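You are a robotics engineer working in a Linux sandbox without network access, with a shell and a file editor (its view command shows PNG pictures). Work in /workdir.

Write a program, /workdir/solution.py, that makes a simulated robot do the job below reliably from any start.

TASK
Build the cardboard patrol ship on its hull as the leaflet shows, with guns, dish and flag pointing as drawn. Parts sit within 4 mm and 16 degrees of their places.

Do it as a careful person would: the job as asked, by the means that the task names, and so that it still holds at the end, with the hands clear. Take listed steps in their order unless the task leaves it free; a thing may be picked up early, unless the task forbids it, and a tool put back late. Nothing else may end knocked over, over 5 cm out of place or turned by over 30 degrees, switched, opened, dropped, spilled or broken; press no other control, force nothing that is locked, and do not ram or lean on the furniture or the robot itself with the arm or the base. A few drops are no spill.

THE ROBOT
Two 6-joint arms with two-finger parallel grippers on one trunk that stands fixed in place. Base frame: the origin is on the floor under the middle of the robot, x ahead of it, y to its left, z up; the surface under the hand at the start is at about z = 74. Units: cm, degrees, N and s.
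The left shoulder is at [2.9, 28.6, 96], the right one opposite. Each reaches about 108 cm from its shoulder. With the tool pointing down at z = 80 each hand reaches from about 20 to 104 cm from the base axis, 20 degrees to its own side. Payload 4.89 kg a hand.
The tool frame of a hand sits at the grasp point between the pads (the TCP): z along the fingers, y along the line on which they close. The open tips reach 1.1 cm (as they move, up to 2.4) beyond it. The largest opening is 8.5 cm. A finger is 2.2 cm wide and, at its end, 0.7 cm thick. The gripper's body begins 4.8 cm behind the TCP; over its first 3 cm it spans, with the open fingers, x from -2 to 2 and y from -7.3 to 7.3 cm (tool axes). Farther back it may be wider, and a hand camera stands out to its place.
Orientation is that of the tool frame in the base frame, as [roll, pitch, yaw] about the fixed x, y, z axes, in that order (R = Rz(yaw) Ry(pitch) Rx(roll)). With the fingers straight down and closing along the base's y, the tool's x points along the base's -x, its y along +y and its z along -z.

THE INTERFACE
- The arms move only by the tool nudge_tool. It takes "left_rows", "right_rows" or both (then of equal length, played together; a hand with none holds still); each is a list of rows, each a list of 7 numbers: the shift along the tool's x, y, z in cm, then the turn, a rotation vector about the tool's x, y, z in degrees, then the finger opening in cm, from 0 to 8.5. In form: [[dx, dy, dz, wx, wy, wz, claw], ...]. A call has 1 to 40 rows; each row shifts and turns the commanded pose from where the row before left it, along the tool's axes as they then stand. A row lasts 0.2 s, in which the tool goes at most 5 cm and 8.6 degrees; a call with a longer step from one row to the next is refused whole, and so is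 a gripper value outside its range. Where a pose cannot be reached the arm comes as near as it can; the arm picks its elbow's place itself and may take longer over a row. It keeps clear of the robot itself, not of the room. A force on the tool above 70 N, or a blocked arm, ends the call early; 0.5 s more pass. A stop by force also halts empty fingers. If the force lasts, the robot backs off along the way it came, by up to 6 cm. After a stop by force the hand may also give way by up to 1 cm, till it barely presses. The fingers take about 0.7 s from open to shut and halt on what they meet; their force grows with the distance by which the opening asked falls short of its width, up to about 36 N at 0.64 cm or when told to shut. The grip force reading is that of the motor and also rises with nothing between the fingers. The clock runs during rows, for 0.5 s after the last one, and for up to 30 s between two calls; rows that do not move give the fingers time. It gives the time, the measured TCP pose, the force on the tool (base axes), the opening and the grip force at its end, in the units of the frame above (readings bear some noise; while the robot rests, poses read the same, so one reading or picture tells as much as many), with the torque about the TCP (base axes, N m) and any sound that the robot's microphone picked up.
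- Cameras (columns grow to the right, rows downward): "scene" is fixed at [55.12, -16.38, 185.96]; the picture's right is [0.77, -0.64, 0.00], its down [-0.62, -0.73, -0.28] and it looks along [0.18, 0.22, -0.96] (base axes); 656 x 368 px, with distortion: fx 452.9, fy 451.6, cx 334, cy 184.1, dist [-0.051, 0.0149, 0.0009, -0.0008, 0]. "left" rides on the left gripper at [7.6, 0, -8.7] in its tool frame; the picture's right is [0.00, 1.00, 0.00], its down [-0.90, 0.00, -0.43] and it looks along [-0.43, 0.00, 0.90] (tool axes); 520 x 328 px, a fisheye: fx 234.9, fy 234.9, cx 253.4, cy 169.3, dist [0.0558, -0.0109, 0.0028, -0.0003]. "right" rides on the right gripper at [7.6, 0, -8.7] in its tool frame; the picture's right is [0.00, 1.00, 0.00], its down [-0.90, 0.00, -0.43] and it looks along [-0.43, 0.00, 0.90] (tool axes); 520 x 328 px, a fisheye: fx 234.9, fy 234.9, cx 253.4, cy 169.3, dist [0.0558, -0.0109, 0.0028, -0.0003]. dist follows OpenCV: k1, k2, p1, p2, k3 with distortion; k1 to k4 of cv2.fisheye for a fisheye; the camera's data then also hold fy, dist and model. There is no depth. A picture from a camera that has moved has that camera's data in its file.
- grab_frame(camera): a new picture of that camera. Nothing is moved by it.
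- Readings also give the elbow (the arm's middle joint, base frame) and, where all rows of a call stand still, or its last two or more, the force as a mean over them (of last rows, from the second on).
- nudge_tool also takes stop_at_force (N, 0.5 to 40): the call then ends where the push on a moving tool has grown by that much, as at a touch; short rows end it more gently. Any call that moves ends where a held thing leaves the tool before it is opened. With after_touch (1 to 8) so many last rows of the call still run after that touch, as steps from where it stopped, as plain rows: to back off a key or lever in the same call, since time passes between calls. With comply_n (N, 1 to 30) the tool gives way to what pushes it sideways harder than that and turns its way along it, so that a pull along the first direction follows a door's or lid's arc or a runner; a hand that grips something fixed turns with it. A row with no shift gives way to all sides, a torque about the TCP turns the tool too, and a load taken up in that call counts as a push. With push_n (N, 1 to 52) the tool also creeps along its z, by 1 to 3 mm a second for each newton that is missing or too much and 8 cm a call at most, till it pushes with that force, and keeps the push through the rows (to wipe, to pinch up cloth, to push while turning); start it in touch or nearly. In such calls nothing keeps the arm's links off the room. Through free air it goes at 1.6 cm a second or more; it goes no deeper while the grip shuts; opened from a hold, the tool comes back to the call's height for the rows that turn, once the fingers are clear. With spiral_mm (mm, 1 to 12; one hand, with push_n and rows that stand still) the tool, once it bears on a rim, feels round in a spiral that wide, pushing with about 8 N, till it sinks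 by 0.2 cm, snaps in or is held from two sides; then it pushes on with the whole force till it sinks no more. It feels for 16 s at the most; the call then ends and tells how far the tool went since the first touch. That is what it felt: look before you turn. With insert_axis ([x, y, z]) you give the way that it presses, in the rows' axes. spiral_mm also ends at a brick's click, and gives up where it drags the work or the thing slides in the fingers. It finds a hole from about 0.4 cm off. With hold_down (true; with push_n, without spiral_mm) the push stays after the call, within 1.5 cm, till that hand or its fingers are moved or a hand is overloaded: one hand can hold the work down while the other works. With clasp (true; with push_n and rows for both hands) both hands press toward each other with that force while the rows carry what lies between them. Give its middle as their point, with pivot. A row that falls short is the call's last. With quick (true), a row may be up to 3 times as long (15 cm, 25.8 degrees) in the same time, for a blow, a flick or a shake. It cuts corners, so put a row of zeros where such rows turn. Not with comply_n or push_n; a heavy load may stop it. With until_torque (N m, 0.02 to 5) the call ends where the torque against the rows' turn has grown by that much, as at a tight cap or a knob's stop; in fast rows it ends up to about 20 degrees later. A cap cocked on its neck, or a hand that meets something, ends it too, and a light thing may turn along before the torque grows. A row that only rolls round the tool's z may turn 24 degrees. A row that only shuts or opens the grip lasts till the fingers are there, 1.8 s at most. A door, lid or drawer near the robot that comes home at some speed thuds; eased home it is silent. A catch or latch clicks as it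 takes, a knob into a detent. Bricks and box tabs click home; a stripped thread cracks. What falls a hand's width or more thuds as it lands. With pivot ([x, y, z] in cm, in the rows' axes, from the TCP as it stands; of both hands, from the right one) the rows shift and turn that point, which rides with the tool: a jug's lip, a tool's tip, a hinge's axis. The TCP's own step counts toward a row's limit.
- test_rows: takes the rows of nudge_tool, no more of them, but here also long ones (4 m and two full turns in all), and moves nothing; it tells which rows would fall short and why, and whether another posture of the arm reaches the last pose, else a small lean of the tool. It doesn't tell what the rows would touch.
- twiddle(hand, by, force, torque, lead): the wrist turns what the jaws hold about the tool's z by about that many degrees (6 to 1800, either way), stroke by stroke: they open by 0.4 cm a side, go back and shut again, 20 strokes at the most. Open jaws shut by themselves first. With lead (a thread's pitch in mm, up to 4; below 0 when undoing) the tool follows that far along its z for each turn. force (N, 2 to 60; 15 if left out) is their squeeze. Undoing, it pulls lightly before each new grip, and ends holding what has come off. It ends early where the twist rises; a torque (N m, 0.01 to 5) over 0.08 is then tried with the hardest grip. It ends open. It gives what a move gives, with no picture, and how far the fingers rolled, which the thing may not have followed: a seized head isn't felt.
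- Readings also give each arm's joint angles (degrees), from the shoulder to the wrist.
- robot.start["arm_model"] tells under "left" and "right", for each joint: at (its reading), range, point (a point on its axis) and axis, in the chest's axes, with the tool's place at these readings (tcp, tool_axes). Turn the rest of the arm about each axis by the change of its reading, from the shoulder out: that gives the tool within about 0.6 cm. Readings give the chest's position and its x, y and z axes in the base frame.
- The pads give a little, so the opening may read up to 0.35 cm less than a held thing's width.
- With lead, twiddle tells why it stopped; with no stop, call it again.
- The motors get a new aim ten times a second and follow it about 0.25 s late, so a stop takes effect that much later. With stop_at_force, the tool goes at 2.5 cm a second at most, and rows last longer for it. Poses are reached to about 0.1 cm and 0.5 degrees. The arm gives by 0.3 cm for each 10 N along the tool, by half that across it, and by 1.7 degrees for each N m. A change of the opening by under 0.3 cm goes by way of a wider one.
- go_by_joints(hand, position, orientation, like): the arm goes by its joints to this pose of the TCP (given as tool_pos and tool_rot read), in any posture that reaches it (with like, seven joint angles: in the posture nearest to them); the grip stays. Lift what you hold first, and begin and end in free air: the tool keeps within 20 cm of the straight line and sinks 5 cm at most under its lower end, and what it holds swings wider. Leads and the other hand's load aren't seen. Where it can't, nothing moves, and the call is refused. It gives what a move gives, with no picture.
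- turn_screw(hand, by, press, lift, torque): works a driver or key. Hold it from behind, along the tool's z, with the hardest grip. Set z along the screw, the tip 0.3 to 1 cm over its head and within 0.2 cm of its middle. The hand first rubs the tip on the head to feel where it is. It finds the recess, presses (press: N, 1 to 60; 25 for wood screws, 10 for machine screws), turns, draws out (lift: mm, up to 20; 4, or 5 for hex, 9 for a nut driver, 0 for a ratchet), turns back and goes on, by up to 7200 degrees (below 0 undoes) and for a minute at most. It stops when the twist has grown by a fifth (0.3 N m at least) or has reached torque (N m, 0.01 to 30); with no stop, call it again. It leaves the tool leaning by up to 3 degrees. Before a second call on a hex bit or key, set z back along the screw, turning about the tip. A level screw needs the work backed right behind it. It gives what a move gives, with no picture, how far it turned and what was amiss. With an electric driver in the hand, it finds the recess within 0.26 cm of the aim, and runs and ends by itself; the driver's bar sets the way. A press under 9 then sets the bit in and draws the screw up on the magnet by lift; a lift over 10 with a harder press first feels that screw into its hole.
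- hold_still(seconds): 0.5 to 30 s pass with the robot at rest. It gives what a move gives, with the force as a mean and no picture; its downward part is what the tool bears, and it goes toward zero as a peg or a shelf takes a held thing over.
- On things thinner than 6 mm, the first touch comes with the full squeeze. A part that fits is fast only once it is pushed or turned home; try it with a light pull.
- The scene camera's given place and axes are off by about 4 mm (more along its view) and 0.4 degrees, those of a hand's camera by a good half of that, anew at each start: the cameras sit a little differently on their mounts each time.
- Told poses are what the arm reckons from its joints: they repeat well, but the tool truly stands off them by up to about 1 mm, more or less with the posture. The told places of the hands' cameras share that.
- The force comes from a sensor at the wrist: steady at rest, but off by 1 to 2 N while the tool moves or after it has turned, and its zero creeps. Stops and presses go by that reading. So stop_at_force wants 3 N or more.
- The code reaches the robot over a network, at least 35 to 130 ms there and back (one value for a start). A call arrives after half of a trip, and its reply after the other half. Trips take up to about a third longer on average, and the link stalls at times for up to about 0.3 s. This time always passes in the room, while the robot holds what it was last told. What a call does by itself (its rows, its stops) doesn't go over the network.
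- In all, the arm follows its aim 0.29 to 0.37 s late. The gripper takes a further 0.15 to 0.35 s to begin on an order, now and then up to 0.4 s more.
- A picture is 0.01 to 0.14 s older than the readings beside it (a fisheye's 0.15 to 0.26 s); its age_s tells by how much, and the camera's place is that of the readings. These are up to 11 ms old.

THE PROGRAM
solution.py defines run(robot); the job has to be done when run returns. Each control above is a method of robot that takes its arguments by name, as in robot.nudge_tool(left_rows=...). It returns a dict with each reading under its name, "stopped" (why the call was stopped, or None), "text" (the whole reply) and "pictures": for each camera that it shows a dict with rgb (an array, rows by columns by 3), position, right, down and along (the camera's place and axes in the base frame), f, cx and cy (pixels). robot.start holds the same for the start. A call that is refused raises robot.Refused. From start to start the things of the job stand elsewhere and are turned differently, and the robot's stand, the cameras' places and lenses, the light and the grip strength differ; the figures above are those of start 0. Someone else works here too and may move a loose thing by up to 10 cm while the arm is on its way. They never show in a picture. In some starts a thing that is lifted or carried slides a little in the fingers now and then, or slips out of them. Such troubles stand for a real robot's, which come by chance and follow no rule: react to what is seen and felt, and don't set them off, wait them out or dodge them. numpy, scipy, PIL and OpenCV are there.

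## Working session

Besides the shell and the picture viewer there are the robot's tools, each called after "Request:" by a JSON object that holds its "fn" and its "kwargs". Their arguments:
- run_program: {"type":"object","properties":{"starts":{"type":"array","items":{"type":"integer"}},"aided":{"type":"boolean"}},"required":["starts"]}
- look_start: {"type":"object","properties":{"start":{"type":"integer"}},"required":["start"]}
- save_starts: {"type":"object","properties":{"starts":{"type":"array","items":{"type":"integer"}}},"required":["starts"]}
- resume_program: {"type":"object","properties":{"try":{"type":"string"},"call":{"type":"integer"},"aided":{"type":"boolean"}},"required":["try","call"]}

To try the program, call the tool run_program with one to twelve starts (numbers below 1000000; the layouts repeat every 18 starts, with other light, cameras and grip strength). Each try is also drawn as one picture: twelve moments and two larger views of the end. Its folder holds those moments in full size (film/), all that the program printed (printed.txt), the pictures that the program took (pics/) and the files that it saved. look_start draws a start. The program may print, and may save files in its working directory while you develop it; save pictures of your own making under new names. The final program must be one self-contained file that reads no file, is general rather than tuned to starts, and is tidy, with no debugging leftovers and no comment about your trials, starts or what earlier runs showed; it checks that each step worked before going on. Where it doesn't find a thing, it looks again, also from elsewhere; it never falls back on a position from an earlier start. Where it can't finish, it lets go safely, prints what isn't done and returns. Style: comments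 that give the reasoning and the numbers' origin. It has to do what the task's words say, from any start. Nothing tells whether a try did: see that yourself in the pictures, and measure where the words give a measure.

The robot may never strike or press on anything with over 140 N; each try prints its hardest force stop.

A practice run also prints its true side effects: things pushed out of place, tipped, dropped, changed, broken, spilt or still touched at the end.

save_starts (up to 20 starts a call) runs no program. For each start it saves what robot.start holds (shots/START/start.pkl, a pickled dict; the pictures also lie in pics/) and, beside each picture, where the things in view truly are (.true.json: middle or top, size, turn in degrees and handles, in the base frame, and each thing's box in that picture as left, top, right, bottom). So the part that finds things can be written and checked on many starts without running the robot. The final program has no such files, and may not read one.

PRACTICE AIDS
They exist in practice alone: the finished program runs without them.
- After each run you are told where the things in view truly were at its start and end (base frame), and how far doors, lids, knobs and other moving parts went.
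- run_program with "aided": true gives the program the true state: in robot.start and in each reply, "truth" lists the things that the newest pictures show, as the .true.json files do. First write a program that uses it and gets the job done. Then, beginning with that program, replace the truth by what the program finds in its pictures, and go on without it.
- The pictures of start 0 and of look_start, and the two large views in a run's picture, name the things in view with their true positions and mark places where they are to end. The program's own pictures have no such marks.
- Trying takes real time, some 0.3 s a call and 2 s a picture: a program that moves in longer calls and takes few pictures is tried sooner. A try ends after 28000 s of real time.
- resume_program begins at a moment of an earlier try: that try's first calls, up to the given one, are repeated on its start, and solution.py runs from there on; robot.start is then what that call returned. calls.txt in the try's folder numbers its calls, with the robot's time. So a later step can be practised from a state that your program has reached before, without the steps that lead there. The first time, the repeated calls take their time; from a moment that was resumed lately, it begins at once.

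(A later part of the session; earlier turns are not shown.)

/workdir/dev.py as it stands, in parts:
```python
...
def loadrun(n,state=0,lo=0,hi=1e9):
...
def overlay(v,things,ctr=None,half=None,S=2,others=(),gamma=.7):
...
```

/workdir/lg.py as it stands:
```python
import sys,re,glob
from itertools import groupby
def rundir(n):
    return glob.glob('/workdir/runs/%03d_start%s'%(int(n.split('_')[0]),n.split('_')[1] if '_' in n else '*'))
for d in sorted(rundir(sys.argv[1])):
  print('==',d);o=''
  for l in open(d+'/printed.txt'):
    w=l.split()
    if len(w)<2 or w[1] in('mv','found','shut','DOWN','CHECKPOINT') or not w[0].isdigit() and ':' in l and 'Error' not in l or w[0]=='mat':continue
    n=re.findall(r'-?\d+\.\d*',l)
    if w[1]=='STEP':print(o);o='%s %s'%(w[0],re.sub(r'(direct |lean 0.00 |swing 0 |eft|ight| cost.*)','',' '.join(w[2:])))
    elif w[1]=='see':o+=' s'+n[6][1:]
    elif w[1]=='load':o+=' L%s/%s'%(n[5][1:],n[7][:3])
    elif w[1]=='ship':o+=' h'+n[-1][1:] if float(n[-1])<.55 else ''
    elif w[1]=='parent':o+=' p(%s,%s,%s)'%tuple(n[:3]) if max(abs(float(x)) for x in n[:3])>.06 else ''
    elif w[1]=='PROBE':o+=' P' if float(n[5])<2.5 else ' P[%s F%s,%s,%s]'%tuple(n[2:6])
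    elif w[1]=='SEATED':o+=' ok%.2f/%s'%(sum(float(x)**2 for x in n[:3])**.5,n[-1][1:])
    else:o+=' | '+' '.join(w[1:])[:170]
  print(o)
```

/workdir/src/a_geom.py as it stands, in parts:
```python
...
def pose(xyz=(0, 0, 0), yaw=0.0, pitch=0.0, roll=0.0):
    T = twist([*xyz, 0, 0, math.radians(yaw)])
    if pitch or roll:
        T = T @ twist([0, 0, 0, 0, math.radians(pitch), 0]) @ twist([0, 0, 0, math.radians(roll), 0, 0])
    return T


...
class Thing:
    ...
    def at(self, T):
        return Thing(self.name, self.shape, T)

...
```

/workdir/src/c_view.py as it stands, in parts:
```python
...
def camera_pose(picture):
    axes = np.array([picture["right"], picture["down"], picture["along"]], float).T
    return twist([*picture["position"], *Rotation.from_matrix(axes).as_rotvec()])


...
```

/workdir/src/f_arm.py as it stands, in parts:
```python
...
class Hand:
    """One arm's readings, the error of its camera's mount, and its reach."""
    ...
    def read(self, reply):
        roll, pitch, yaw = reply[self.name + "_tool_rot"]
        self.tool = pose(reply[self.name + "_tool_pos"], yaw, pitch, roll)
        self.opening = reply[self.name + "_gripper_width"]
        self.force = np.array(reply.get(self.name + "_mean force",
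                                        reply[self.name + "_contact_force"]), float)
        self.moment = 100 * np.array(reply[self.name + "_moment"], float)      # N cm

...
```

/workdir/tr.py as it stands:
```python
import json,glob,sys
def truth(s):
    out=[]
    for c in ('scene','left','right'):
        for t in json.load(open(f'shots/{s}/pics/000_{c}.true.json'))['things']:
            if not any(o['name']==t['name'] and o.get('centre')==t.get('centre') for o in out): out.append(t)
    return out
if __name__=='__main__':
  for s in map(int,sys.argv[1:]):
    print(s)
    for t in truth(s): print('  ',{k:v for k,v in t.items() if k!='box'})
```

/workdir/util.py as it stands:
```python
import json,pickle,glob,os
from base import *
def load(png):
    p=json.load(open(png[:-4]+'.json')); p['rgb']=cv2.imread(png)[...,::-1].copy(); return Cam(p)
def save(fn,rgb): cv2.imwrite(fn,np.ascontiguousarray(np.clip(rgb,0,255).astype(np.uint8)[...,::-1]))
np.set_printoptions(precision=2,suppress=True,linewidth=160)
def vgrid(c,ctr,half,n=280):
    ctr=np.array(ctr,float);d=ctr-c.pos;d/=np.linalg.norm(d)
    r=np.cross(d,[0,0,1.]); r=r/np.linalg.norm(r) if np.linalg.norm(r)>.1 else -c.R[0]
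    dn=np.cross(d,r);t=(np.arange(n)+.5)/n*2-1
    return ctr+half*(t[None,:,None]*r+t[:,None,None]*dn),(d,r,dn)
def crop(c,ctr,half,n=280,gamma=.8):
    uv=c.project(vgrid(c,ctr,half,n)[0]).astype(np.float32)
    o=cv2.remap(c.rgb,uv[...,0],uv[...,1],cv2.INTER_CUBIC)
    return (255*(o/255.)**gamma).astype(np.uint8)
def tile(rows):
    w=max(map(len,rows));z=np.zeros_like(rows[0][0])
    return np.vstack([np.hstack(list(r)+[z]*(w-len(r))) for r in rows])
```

```bash
cd /workdir; cat > t1.py <<'E'
from dev import *
H,B,V=loadrun(11,2,120,182);out=[]
ld=V[180].load
for c in (177,180):
    v=V[c];th=ld.at(v.tool@ld.T);out.append(overlay(v,[th],th.middle,85,4))
o2=[]
for c in (132,134):
    v=V[c];v.covers.append(v.load.at(v.tool@v.load.T));o2.append(overlay(v,[B.ship],S=2)[:,166:846])
save('tmp/a.png',np.vstack([np.hstack(out)[120:560],np.hstack(o2)]))
E
python t1.py
```

```text
(no output)
```

View /workdir/tmp/a.png

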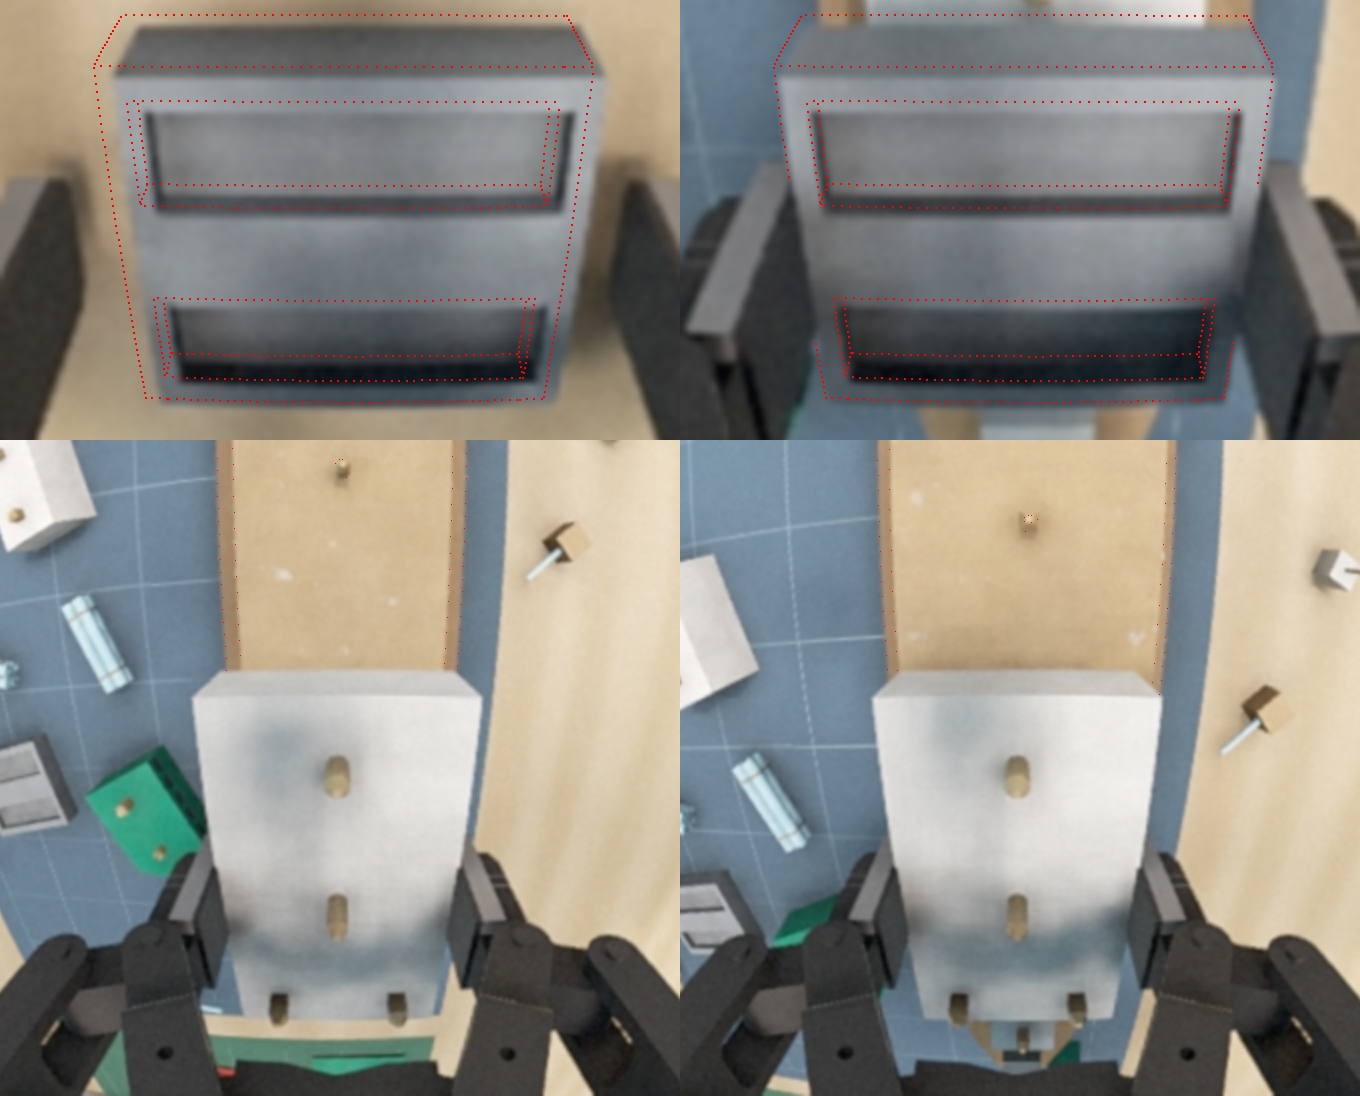

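```bash
cd /workdir; cat > t1.py <<'E'
from dev import *
st,log_=pickle.load(open('runs/007_start16/grip.pkl','rb'));st=pickle.load(open('shots/16/start.pkl','rb'))
H={n:Hand(n,st) for n in('left','right')}
N=pose([7.6,0,-8.7]);a=np.radians(25.5);N[:3,:3]=np.array([[0,1,0],[-np.cos(a),0,-np.sin(a)],[-np.sin(a),0,np.cos(a)]]).T
def show(h,p):
    C=camera_pose(p);E=h.tool@N;r=Rotation.from_matrix(C[:3,:3]@E[:3,:3].T).as_rotvec(degrees=True)
    print(h.name,'world',C[:3,3]-E[:3,3],r,'tool',(C[:3,3]-E[:3,3])@h.tool[:3,:3],r@h.tool[:3,:3])
for k,h in H.items(): show(h,st['pictures'][k])
for k,p,rep in log_[1:5]: H[k].read(rep);show(H[k],p)
for s in range(5):
    st=pickle.load(open(f'shots/{s}/start.pkl','rb'))
    for k in H: show(Hand(k,st),st['pictures'][k])
E
python t1.py
```

```text
left world [0.18 0.   0.15] [0.07 0.01 0.08] tool [-0.18  0.   -0.15] [-0.07  0.01 -0.08]
right world [ 0.04  0.07 -0.04] [ 0.   -0.04  0.01] tool [-0.04  0.07  0.04] [-0.   -0.04 -0.01]
right world [ 0.02  0.1  -0.01] [-0.02 -0.05 -0.01] tool [-0.03 -0.02  0.09] [ 0.03  0.02 -0.04]
left world [0.15 0.   0.15] [0.06 0.03 0.  ] tool [ 0.    0.15 -0.15] [ 0.03  0.06 -0.  ]
right world [ 0.02  0.1  -0.01] [-0.02 -0.05 -0.01] tool [-0.03 -0.02  0.09] [ 0.03  0.02 -0.04]
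left world [ 0.15 -0.02  0.15] [0.06 0.03 0.  ] tool [-0.02  0.15 -0.15] [ 0.03  0.06 -0.  ]
left world [-0.03 -0.1   0.17] [-0.06 -0.04 -0.05] tool [ 0.03 -0.1  -0.17] [ 0.06 -0.04  0.05]
right world [ 0.07 -0.05 -0.04] [-0.03 -0.03  0.03] tool [-0.07 -0.05  0.04] [ 0.03 -0.03 -0.03]
left world [ 0.06 -0.09  0.09] [-0.09 -0.06 -0.02] tool [-0.06 -0.09 -0.09] [ 0.09 -0.06  0.02]
right world [ 0.06 -0.03 -0.03] [-0.08 -0.02 -0.04] tool [-0.06 -0.03  0.03] [ 0.08 -0.02  0.04]
left world [-0.04  0.11  0.12] [-0.03 -0.04  0.02] tool [ 0.04  0.11 -0.12] [ 0.03 -0.04 -0.02]
right world [-0.03  0.01 -0.03] [-0.03 -0.06 -0.02] tool [0.03 0.01 0.03] [ 0.03 -0.06  0.02]
left world [ 0.07 -0.1   0.12] [-0.15  0.01  0.02] tool [-0.07 -0.1  -0.12] [ 0.15  0.01 -0.02]
right world [ 0.1  -0.01 -0.02] [-0.11 -0.02 -0.02] tool [-0.1  -0.01  0.02] [ 0.11 -0.02  0.02]
left world [0.13 0.02 0.16] [ 0.09 -0.06 -0.05] tool [-0.13  0.02 -0.16] [-0.09 -0.06  0.05]
right world [ 0.03  0.11 -0.03] [ 0.06 -0.02 -0.07] tool [-0.03  0.11  0.03] [-0.06 -0.02  0.07]
```

```bash
cd /workdir && wc -l src/*.py hooks.py dev.py lg.py && cat mk.sh && cat src/a_geom.py src/b_kit.py
```

```text
  223 src/a_geom.py
  216 src/b_kit.py
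   68 src/c_view.py
  158 src/d_fit.py
   34 src/e0_mat.py
  102 src/e1_find.py
   99 src/f_arm.py
  237 src/g_bench.py
   67 src/h_rig.py
  154 src/i_scout.py
  211 src/j_build.py
   50 hooks.py
   41 dev.py
   19 lg.py
 1679 total
#!/bin/bash
# usage: mk.sh [extra files]  -> solution.py with DEV lines kept
cat src/*.py "$@" > solution.py; python -m py_compile solution.py
import functools
import itertools
import math
from collections import namedtuple

import cv2
import numpy as np
from scipy.spatial import ConvexHull
from scipy.spatial.transform import Rotation

# ---------------------------------------------------------------------------
# Poses: 4x4 matrices; lengths in cm, angles in degrees
# ---------------------------------------------------------------------------


def pose(xyz=(0, 0, 0), yaw=0.0, pitch=0.0, roll=0.0):
    T = twist([*xyz, 0, 0, math.radians(yaw)])
    if pitch or roll:
        T = T @ twist([0, 0, 0, 0, math.radians(pitch), 0]) @ twist([0, 0, 0, math.radians(roll), 0, 0])
    return T


def inverse(T):
    out = np.eye(4)
    out[:3, :3] = T[:3, :3].T
    out[:3, 3] = -T[:3, :3].T @ T[:3, 3]
    return out


def apply(T, points):
    return np.asarray(points, float) @ T[:3, :3].T + T[:3, 3]


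def shifted(T, by):
    out = T.copy()
    out[:3, 3] += by
    return out


def twist(v):
    """The pose for a shift (cm) and a rotation vector (radians)."""
    T = np.eye(4)
    T[:3, :3] = cv2.Rodrigues(np.array(v[3:], float))[0]
    T[:3, 3] = v[:3]
    return T


def untwist(T):
    return np.r_[T[:3, 3], Rotation.from_matrix(T[:3, :3]).as_rotvec()]


def apart(A, B):
    """The distance (cm) and the angle (degrees) between two poses."""
    step = untwist(inverse(A) @ B)
    return np.linalg.norm(step[:3]), math.degrees(np.linalg.norm(step[3:]))


def yaw_of(T):
    return math.degrees(math.atan2(T[1, 0], T[0, 0]))


def tilt_of(T):
    return math.degrees(math.acos(np.clip(T[2, 2], -1, 1)))


def wrap(angle, period=360.0):
    return (angle + period / 2) % period - period / 2


def unit(v):
    v = np.asarray(v, float)
    return v / (np.linalg.norm(v, axis=-1, keepdims=True) + 1e-12)


# ---------------------------------------------------------------------------
# Shapes: unions of convex solids
# ---------------------------------------------------------------------------


class Shape:
    """Convex solids, each given as (corner points, paint, is it rounded)."""

    def __init__(self, solids):
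        self.solids = solids
        corners, planes, edges, first, paint = [], [], [], [], []
        for points, colour, rounded in solids:
            hull = ConvexHull(points)
            # The hull comes in triangles: those in one plane are one face.
            same = np.abs(hull.equations[:, None] - hull.equations).max(2) < 1e-5
            leaders, face = np.unique(same.argmax(1), return_inverse=True)
            for a, neighbours in enumerate(hull.neighbors):
                for b in neighbours:
                    if face[a] < face[b]:
                        i, j = np.intersect1d(hull.simplices[a], hull.simplices[b])
                        bend = hull.equations[a, :3] @ hull.equations[b, :3]
                        crease = bend < (0.3 if rounded else 0.8)
                        edges.append([len(corners) + i, len(corners) + j,
                                      len(planes) + face[a], len(planes) + face[b], crease])
            first.append(len(planes))
            corners.extend(points)
            planes.extend(hull.equations[leaders])
            paint.extend([colour] * len(leaders))
        self.corners = np.array(corners, float)
        self.planes = np.array(planes)
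        self.edges = np.array(edges, int)
        self.first = np.array(first)
        self.paint = np.array(paint)
        self.solid = np.searchsorted(self.first, np.arange(len(planes)), "right") - 1
        self.middle = (self.corners.min(0) + self.corners.max(0)) / 2
        self.radius = np.linalg.norm(self.corners - self.middle, axis=1).max()

    def rim(self):
        """Points along all edges, closer together than a fingertip is thick."""
        spacing = max(0.4, self.radius / 50)
        return np.vstack([np.linspace(a, b, int(np.linalg.norm(a - b) / spacing) + 2)
                          for a, b in self.corners[self.edges[:, :2]]])

    def cast(self, eye, rays):
        """Distance along each unit ray to the shape (inf: a miss), and the face hit."""
        dist, face = np.full(len(rays), np.inf), np.full(len(rays), -1)
        to = self.middle - eye
        near = np.flatnonzero(to @ to - (rays @ to) ** 2 < self.radius ** 2)
        if len(near):
            slope = (rays[near] @ self.planes[:, :3].T).astype(np.float32) + 1e-12
            t = -(self.planes[:, :3] @ eye + self.planes[:, 3]).astype(np.float32) / slope
            entry = np.where(slope < 0, t, -np.inf)
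            t_in = np.maximum.reduceat(entry, self.first, axis=1)
            t_out = np.minimum.reduceat(np.where(slope > 0, t, np.inf), self.first, axis=1)
            t_in[(t_in >= t_out) | (t_in < 0)] = np.inf
            dist[near] = t_in.min(1)
            hit = np.where(self.solid == t_in.argmin(1)[:, None], entry, -np.inf).argmax(1)
            face[near] = np.where(np.isfinite(dist[near]), hit, -1)
        return dist, face

    def distance(self, points):
        """A lower bound of each point's distance from the shape; negative inside."""
        side = points @ self.planes[:, :3].T + self.planes[:, 3]
        return np.maximum.reduceat(side, self.first, axis=1).min(1)

    def outline(self, eye, spacing):
        """Points on the edges that show from eye, and the edges' directions there."""
        front = self.planes[:, :3] @ eye + self.planes[:, 3] > 0
        a, b = front[self.edges[:, 2]], front[self.edges[:, 3]]
        edges = self.edges[(a != b) | (a & b & (self.edges[:, 4] > 0))]
        span = self.corners[edges[:, 1]] - self.corners[edges[:, 0]]
        length = np.linalg.norm(span, axis=1)
        ends = np.cumsum(length)
        run = np.arange(spacing / 2, ends[-1], spacing)
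        which = np.searchsorted(ends, run)
        share = 1 - (ends[which] - run) / length[which]
        points = self.corners[edges[which, 0]] + share[:, None] * span[which]
        along = unit(span[which])
        # An edge shows if nothing lies before it and its two sides look different.
        depth = np.linalg.norm(points - eye, axis=1)
        across = np.cross(along, (points - eye) / depth[:, None])
        aside = 0.012 * unit(across)
        dist, face = self.cast(eye, unit(np.vstack([points + aside, points - aside]) - eye))
        (d1, d2), (f1, f2) = np.minimum(dist, 1e4).reshape(2, -1), face.reshape(2, -1)
        alike = ((self.planes[f1, :3] * self.planes[f2, :3]).sum(1) > 0.9) & (
            self.paint[f1] == self.paint[f2]) & (np.abs(d1 - d2) < 0.3)
        keep = (np.abs(np.minimum(d1, d2) - depth) < 0.2) & ~alike
        keep &= self.distance(points) > -0.004
        keep &= np.linalg.norm(across, axis=1) > 0.25
        return points[keep], along[keep]


def ring(x0, x1, half, z, y=0.0):
    return [(x, y + s * half, z) for x in (x0, x1) for s in (-1, 1)]


def box(x0, x1, y0, y1, z0, z1, paint):
    return [(x, y, z) for x in (x0, x1) for y in (y0, y1) for z in (z0, z1)], paint, False


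def circle(radius, z, sides, x=0.0, y=0.0):
    turn = (np.arange(sides) + 0.5) * 2 * np.pi / sides
    return [(x + radius * math.cos(a), y + radius * math.sin(a), z) for a in turn]


def rod(start, end, radius, paint, sides=10):
    """A cylinder whose axis lies in a plane of constant y."""
    axis = unit(np.subtract(end, start))
    frame = np.array([np.cross([0, 1, 0], axis), [0, 1, 0], axis])
    rim = np.array(circle(radius, 0, sides)) @ frame
    return list(rim + start) + list(rim + end), paint, True


class Thing:
    """A shape at a pose."""

    def __init__(self, name, shape, T):
        self.name, self.shape, self.T = name, shape, T

    @property
    def middle(self):
        return apply(self.T, self.shape.middle)

    def cast(self, eye, rays):
        return self.shape.cast(apply(inverse(self.T), eye), rays @ self.T[:3, :3])

    def distance(self, points):
        return self.shape.distance(apply(inverse(self.T), points))

    @property
    def corners(self):
        return apply(self.T, self.shape.corners)

    def at(self, T):
        return Thing(self.name, self.shape, T)

    def gap(self, others, enough):
        """The free distance to the nearest of others, told only up to enough."""
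        if not others:
            return enough
        rough = self.distance([other.middle for other in others])
        for other, distance in zip(others, rough):
            if distance - other.shape.radius < enough > 0:
                corners = other.distance(self.corners).min()
                # No edge of a part or of the hand is long enough to dip 6 cm under its ends.
                if corners < enough + 6:
                    enough = min(enough, corners, self.distance(apply(other.T, other.shape.rim)).min())
        return enough


# ---------------------------------------------------------------------------
# The kit. All sizes were measured in close pictures of the parts. Each part's
# origin lies in its underside; as mounted, x points aft and z up.
# ---------------------------------------------------------------------------

DECK = 6.0          # the deck's height over the table
DECK_OUTLINE = [(-21.5, 0.01), (-16, 2.4), (-9, 3.8), (15, 3.8), (21.5, 3.4)]


def square_peg(x, y, z, height):
    return (ring(x - 0.25, x + 0.25, 0.25, z, y)
            + ring(x - 0.25, x + 0.25, 0.25, z + height - 0.3, y)
            + ring(x - 0.08, x + 0.08, 0.08, z + height, y)), "peg", False


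def round_peg(x, y, z, height):
    return (circle(0.255, z, 8, x, y) + circle(0.255, z + height - 0.3, 8, x, y)
            + circle(0.08, z + height, 8, x, y)), "peg", True


def slab(half_outline, z0, z1, paint):
    return [(x, s * y, z) for x, y in half_outline for s in (-1, 1) for z in (z0, z1)], paint, False


SHAPES = {name: Shape(solids) for name, solids in {
    "hull": [
        slab(DECK_OUTLINE, 5.97, DECK, "deck"),
        (ring(-15, 20.5, 2.0, 5.6) + ring(-9, 15, 3.4, 5.6) + ring(-13, 19, 0.8, 2.5), "hidden", True),
        box(-15, 15, -5.5, 5.5, 0, 1.35, "card"),
        square_peg(-16.6, 0, DECK, 1.0), square_peg(-12, 0, DECK, 1.3),
        round_peg(-7, 0, DECK, 1.3), round_peg(0.8, 0, DECK, 1.3), square_peg(6, 0, DECK, 1.0),
        round_peg(12, 1.6, DECK, 1.3), round_peg(12, -1.6, DECK, 1.3),
        round_peg(15.8, 0, DECK, 0.8), round_peg(19.8, 0, DECK, 0.8)],
    "anchor locker": [box(-0.9, 0.9, -0.9, 0.9, 0, 1.5, "grey")],
    "gun platform": [
        (ring(-1.9, 1.9, 1.5, 0) + ring(-1.5, 1.5, 1.3, 2.2), "white", False),
        square_peg(0, 0, 2.2, 1.0)],
    "deckhouse": [
        (ring(-5.3, 5.3, 2.9, 0) + ring(-4.7, 5.3, 2.9, 2.4), "white", False),
        round_peg(0.2, 0, 2.4, 1.3), round_peg(3.8, 0, 2.4, 1.3),
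        square_peg(-3.6, 1.7, 2.4, 1.0), square_peg(-3.6, -1.7, 2.4, 1.0),
        *[box(x - 0.4, x + 0.4, -2.91, 2.91, 1.1, 1.58, "dark")
          for x in -1.42 + 1.1 * np.arange(6)]],
    "tube cradle": [
        box(-2.7, 2.7, -2.9, 2.9, 0, 1.0, "grey"), box(-0.75, 0.75, -2.55, 2.55, 1.0, 1.5, "grey"),
        *[box(2.25 * s, 2.7 * s, -2.55, 2.55, 1.0, 1.5, "grey") for s in (-1, 1)],
        *[box(-2.7, 2.7, 2.55 * s, 2.9 * s, 1.0, 1.5, "grey") for s in (-1, 1)]],
    "tube bundle": [
        ([(x + u, y, z + v) for u, v, _ in circle(0.35, 0, 12) for y in (-2.5, 2.5)
          for x in (-0.34, 0.34) for z in (0.34, 1.06)], "blue", True)],
    "helideck": [
        box(-3.5, 3.5, -2.9, 2.9, 0, 1.2, "grey"), box(-0.6, 0.6, -0.2, 0.2, 1.0, 1.21, "white"),
        *[box(0.6 * s, 1.0 * s, -1.3, 1.3, 1.0, 1.21, "white") for s in (-1, 1)]],
    "hangar": [
        (ring(-2, 2, 2.9, 0) + ring(-1, 2, 2.9, 2.6), "white", False),
        square_peg(0.6, 1.7, 2.6, 1.0), square_peg(0.6, -1.7, 2.6, 1.0),
        box(1.8, 2.01, -1.1, 1.1, 0.35, 1.95, "dark")],
    "bridge": [
        slab([(-3.1, 1.15), (-2.2, 2.3), (3.1, 2.3)], 0, 2.6, "green"),
        round_peg(-1.5, 0, 2.6, 1.0), square_peg(1.7, 0, 2.6, 1.3),
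        *[box(x - 0.38, x + 0.38, -2.31, 2.31, 1.55, 2.17, "dark")
          for x in -1.65 + 1.065 * np.arange(5)]],
    "small gun": [
        box(-0.7, 0.7, -0.7, 0.7, 0, 1.5, "card"), rod((-0.6, 0, 1.02), (-3.0, 0, 1.12), 0.14, "blue")],
    "main gun": [
        (circle(1.35, 0, 8) + circle(1.35, 1.2, 8) + circle(0.7, 1.9, 8), "card", False),
        rod((-1, 0, 1.0), (-5.63, 0, 1.71), 0.2, "blue")],
    "radome": [
        (circle(0.9, 0, 16) + [p for a in (0, 0.35, 0.7, 1.05, 1.35)
                               for p in circle(0.9 * math.cos(a), 1.2 + math.sin(a), 16)],
         "white", True)],
    "mast tower": [
        (ring(-1.2, 1.2, 1.2, 0) + ring(-0.9, 0.9, 0.9, 4.0), "green", False),
        square_peg(0, 0, 4.0, 2.2)],
    "mast platform": [
        box(-2.5, 2.5, -1.5, 1.5, 0, 1.0, "green"), square_peg(-1.5, 0, 1.0, 1.0),
        box(0.63, 1.17, -0.27, 0.27, -0.01, 1.01, "dark")],
    "radar dish": [
        box(-0.65, 0.65, -0.7, 0.7, 0, 2.6, "grey"),
        rod((-0.83, 0, 1.9), (-0.64, 0, 1.9), 1.31, "white", 20)],
    "mast": [box(-0.7, 0.7, -0.7, 0.7, 0, 3.2, "yellow"), square_peg(0, 0, 3.2, 1.0)],
    "red flag": [
        box(-0.65, 0.65, -0.65, 0.65, 0, 1.5, "white"), rod((0, 0, 1.5), (0, 0, 4.38), 0.09, "peg", 8),
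        box(0.08, 1.7, -0.03, 0.03, 3.1, 4.3, "red")],
}.items()}

# The turn about its upright after which a part is the same again.
PERIOD = dict.fromkeys(SHAPES, 360) | {
    "anchor locker": 90, "mast tower": 90, "mast": 90, "radome": 90,
    "gun platform": 180, "tube cradle": 180, "tube bundle": 180, "helideck": 180}

# The leaflet's steps 2 to 12, in their order: the part, what it goes on, where in the
# frame of that, and how deep its peg or slot is. Only the hangar's guns point aft.
Step = namedtuple("Step", "name parent seat depth")
LEAFLET = [
    Step("anchor locker", "hull", pose([-16.6, 0, DECK]), 1.0),
    Step("gun platform", "hull", pose([-12, 0, DECK]), 1.3),
    Step("deckhouse", "hull", pose([-3.1, 0, DECK]), 1.3),
    Step("tube cradle", "hull", pose([6, 0, DECK]), 1.0),
    Step("tube bundle", "tube cradle", pose([-1.5, 0, 1.0]), 0.5),
    Step("tube bundle", "tube cradle", pose([1.5, 0, 1.0]), 0.5),
    Step("helideck", "hull", pose([17.8, 0, DECK]), 0.8),
    Step("hangar", "hull", pose([12, 0, DECK]), 1.3),
    Step("bridge", "deckhouse", pose([2, 0, 2.4]), 1.3),
    Step("small gun", "deckhouse", pose([-3.6, 1.7, 2.4]), 1.0),
    Step("small gun", "deckhouse", pose([-3.6, -1.7, 2.4]), 1.0),
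    Step("small gun", "hangar", pose([0.6, 1.7, 2.6], 180), 1.0),
    Step("small gun", "hangar", pose([0.6, -1.7, 2.6], 180), 1.0),
    Step("radome", "bridge", pose([-1.5, 0, 2.6]), 1.0),
    Step("main gun", "gun platform", pose([0, 0, 2.2]), 1.0),
    Step("mast tower", "bridge", pose([1.7, 0, 2.6]), 1.3),
    Step("mast platform", "mast tower", pose([-0.9, 0, 4.0]), 2.2),
    Step("radar dish", "mast platform", pose([-1.5, 0, 1.0]), 1.0),
    Step("mast", "mast platform", pose([0.9, 0, 1.0]), 1.2),
    Step("red flag", "mast", pose([0, 0, 3.2]), 1.0),
]

# Pairs of faces that the pads can pinch: the line of closing, the width, and points
# 0.2 cm apart that cover the faces, laid in the plane midway between them.
Pinch = namedtuple("Pinch", "axis width face")


def pinches(x0, x1, half, height, axes, turns=(0,)):
    low, high = np.array([x0, -half, 0]), np.array([x1, half, height])
    found = []
    for k, turn in itertools.product(map("xyz".index, axes), turns):
        ticks = [np.linspace(a + 0.1, b - 0.1, round((b - a) / 0.2)) for a, b in zip(low, high)]
        ticks[k] = [(low[k] + high[k]) / 2]
        face = apply(pose(yaw=turn), list(itertools.product(*ticks)))
        found.append(Pinch(pose(yaw=turn)[:3, k], high[k] - low[k], face))
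    return found


PINCHES = {
    "anchor locker": pinches(-0.9, 0.9, 0.9, 1.5, "xyz"),
    "gun platform": pinches(-1.7, 1.7, 1.47, 2.2, "y"),
    "deckhouse": pinches(-4.9, 5.3, 2.9, 2.4, "yz"),
    "tube cradle": pinches(-2.7, 2.7, 2.9, 1.5, "xyz"),
    "tube bundle": pinches(-0.7, 0.7, 2.5, 1.4, "xyz"),
    "helideck": pinches(-3.5, 3.5, 2.9, 1.2, "xyz"),
    "hangar": pinches(-1.6, 2, 2.9, 2.6, "yz"),
    "bridge": pinches(-2.2, 3.1, 2.3, 2.6, "yz") + pinches(-3.1, 3.1, 1.15, 2.6, "x"),
    "small gun": pinches(-0.7, 0.7, 0.7, 1.5, "yz"),
    "main gun": pinches(-0.6, 0.6, 1.25, 1.2, "y", (0, 45, -45)) + pinches(-0.6, 0.6, 0.6, 1.9, "z"),
    "radome": pinches(-0.5, 0.5, 0.9, 1.4, "y", range(0, 180, 30)),
    "mast tower": pinches(-1.17, 1.17, 1.17, 4.0, "xy"),
    "mast platform": pinches(-2.5, 2.5, 1.5, 1.0, "xyz"),
    "radar dish": pinches(-0.65, 0.65, 0.7, 2.6, "y") + pinches(-0.83, 0.65, 0.7, 2.6, "x"),
    "mast": pinches(-0.7, 0.7, 0.7, 3.2, "xy"),
    "red flag": pinches(-0.65, 0.65, 0.65, 1.5, "xy"),
}


def centre_of(name):
    """The middle of a part's body, which is near enough its centre of mass."""
    return PINCHES[name][0].face.mean(0)


@functools.cache
def rests(name):
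    """The poses in which a part can lie on the plane z = 0; the upright one first."""
    planes = ConvexHull(SHAPES[name].corners).equations
    downs, heights = planes[:, :3], -planes @ np.r_[centre_of(name), 1]
    found, known = [np.eye(4)], [np.array([0, 0, -1.0])]
    for k in np.argsort(heights):
        # A face bears the part if the plumb line from the centre leaves through no other.
        if (heights[k] * downs @ downs[k] - heights).max() < 1e-3 and max(known @ downs[k]) < 0.9:
            turns = range(0, 360, 10 if name == "radome" else PERIOD[name])
            known += [apply(pose(yaw=turn), downs[k]) for turn in turns]
            T = twist([0, 0, 0, *Rotation.align_vectors([0, 0, -1], downs[k])[0].as_rotvec()])
            found.append(shifted(T, [0, 0, heights[k]] - apply(T, centre_of(name))))
    return found


# ---------------------------------------------------------------------------
# The hand, in its tool frame: the robot's description, and one hand seen by the other
# ---------------------------------------------------------------------------

PAD = 1.1           # half a finger's width


def tip_reach(opening):
    """How far the tips stand beyond the TCP: they swing on 5.75 cm links, from 1.1 to 2.4."""
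    return math.sqrt(5.75 ** 2 - (opening / 2 - 0.57) ** 2) - 3.3


def finger_solids(opening):
    tip, solids = tip_reach(opening), []
    # Sections of a finger: half its width, then (outward from its pad, back from its tip).
    sections = [(PAD, [(0, 0), (0.75, 0), (1.35, 0.6), (1.35, 3.8), (0, 3.8)]),
                (1.4, [(0.3, 3.7), (1.4, 3.6), (3.1, 4.7), (3.1, 5.6), (0.3, 5.0)])]
    for side in (-1, 1):
        for half, section in sections:
            solids.append([(x, side * (opening / 2 + out), tip - back)
                           for out, back in section for x in (-half, half)])
        links = [(opening / 2 + 0.2, tip - 4.4), (opening / 2 + 3.1, tip - 5.0),
                 (6.6 + opening / 12, -6.8 - opening / 10), (0.7, -8.0), (3.5, -9.0)]
        solids.append([(x, side * y, z) for y, z in links for x in (-2, 2)])
    solids.append(ring(-2, 2, 1.5, -4.8) + ring(-2, 2, 4.2, -8.5) + ring(-2, 2, 3.8, -10.5))
    return [np.array(solid) for solid in solids]


@functools.cache
def finger_cover(opening):
    """What the fingers hide in a picture, with 0.1 cm to spare for their blurred rims."""
    return Shape([(s + 0.1 * np.sign(s - s.mean(0)), "dark", False) for s in finger_solids(opening)])


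@functools.cache
def hand_bulk(opening):
    """The fingers, the round body up to the wrist, the camera, and the plug across from it."""
    return Shape([*[(s, "dark", False) for s in finger_solids(opening)],
                  (circle(4.1, -10, 8) + circle(5.0, -29, 8), "dark", True),
                  box(3.5, 10.5, -2.8, 2.8, -13, -7.8, "dark"), box(-6, -3, -2.2, 2.2, -12.5, -8, "dark")])
```

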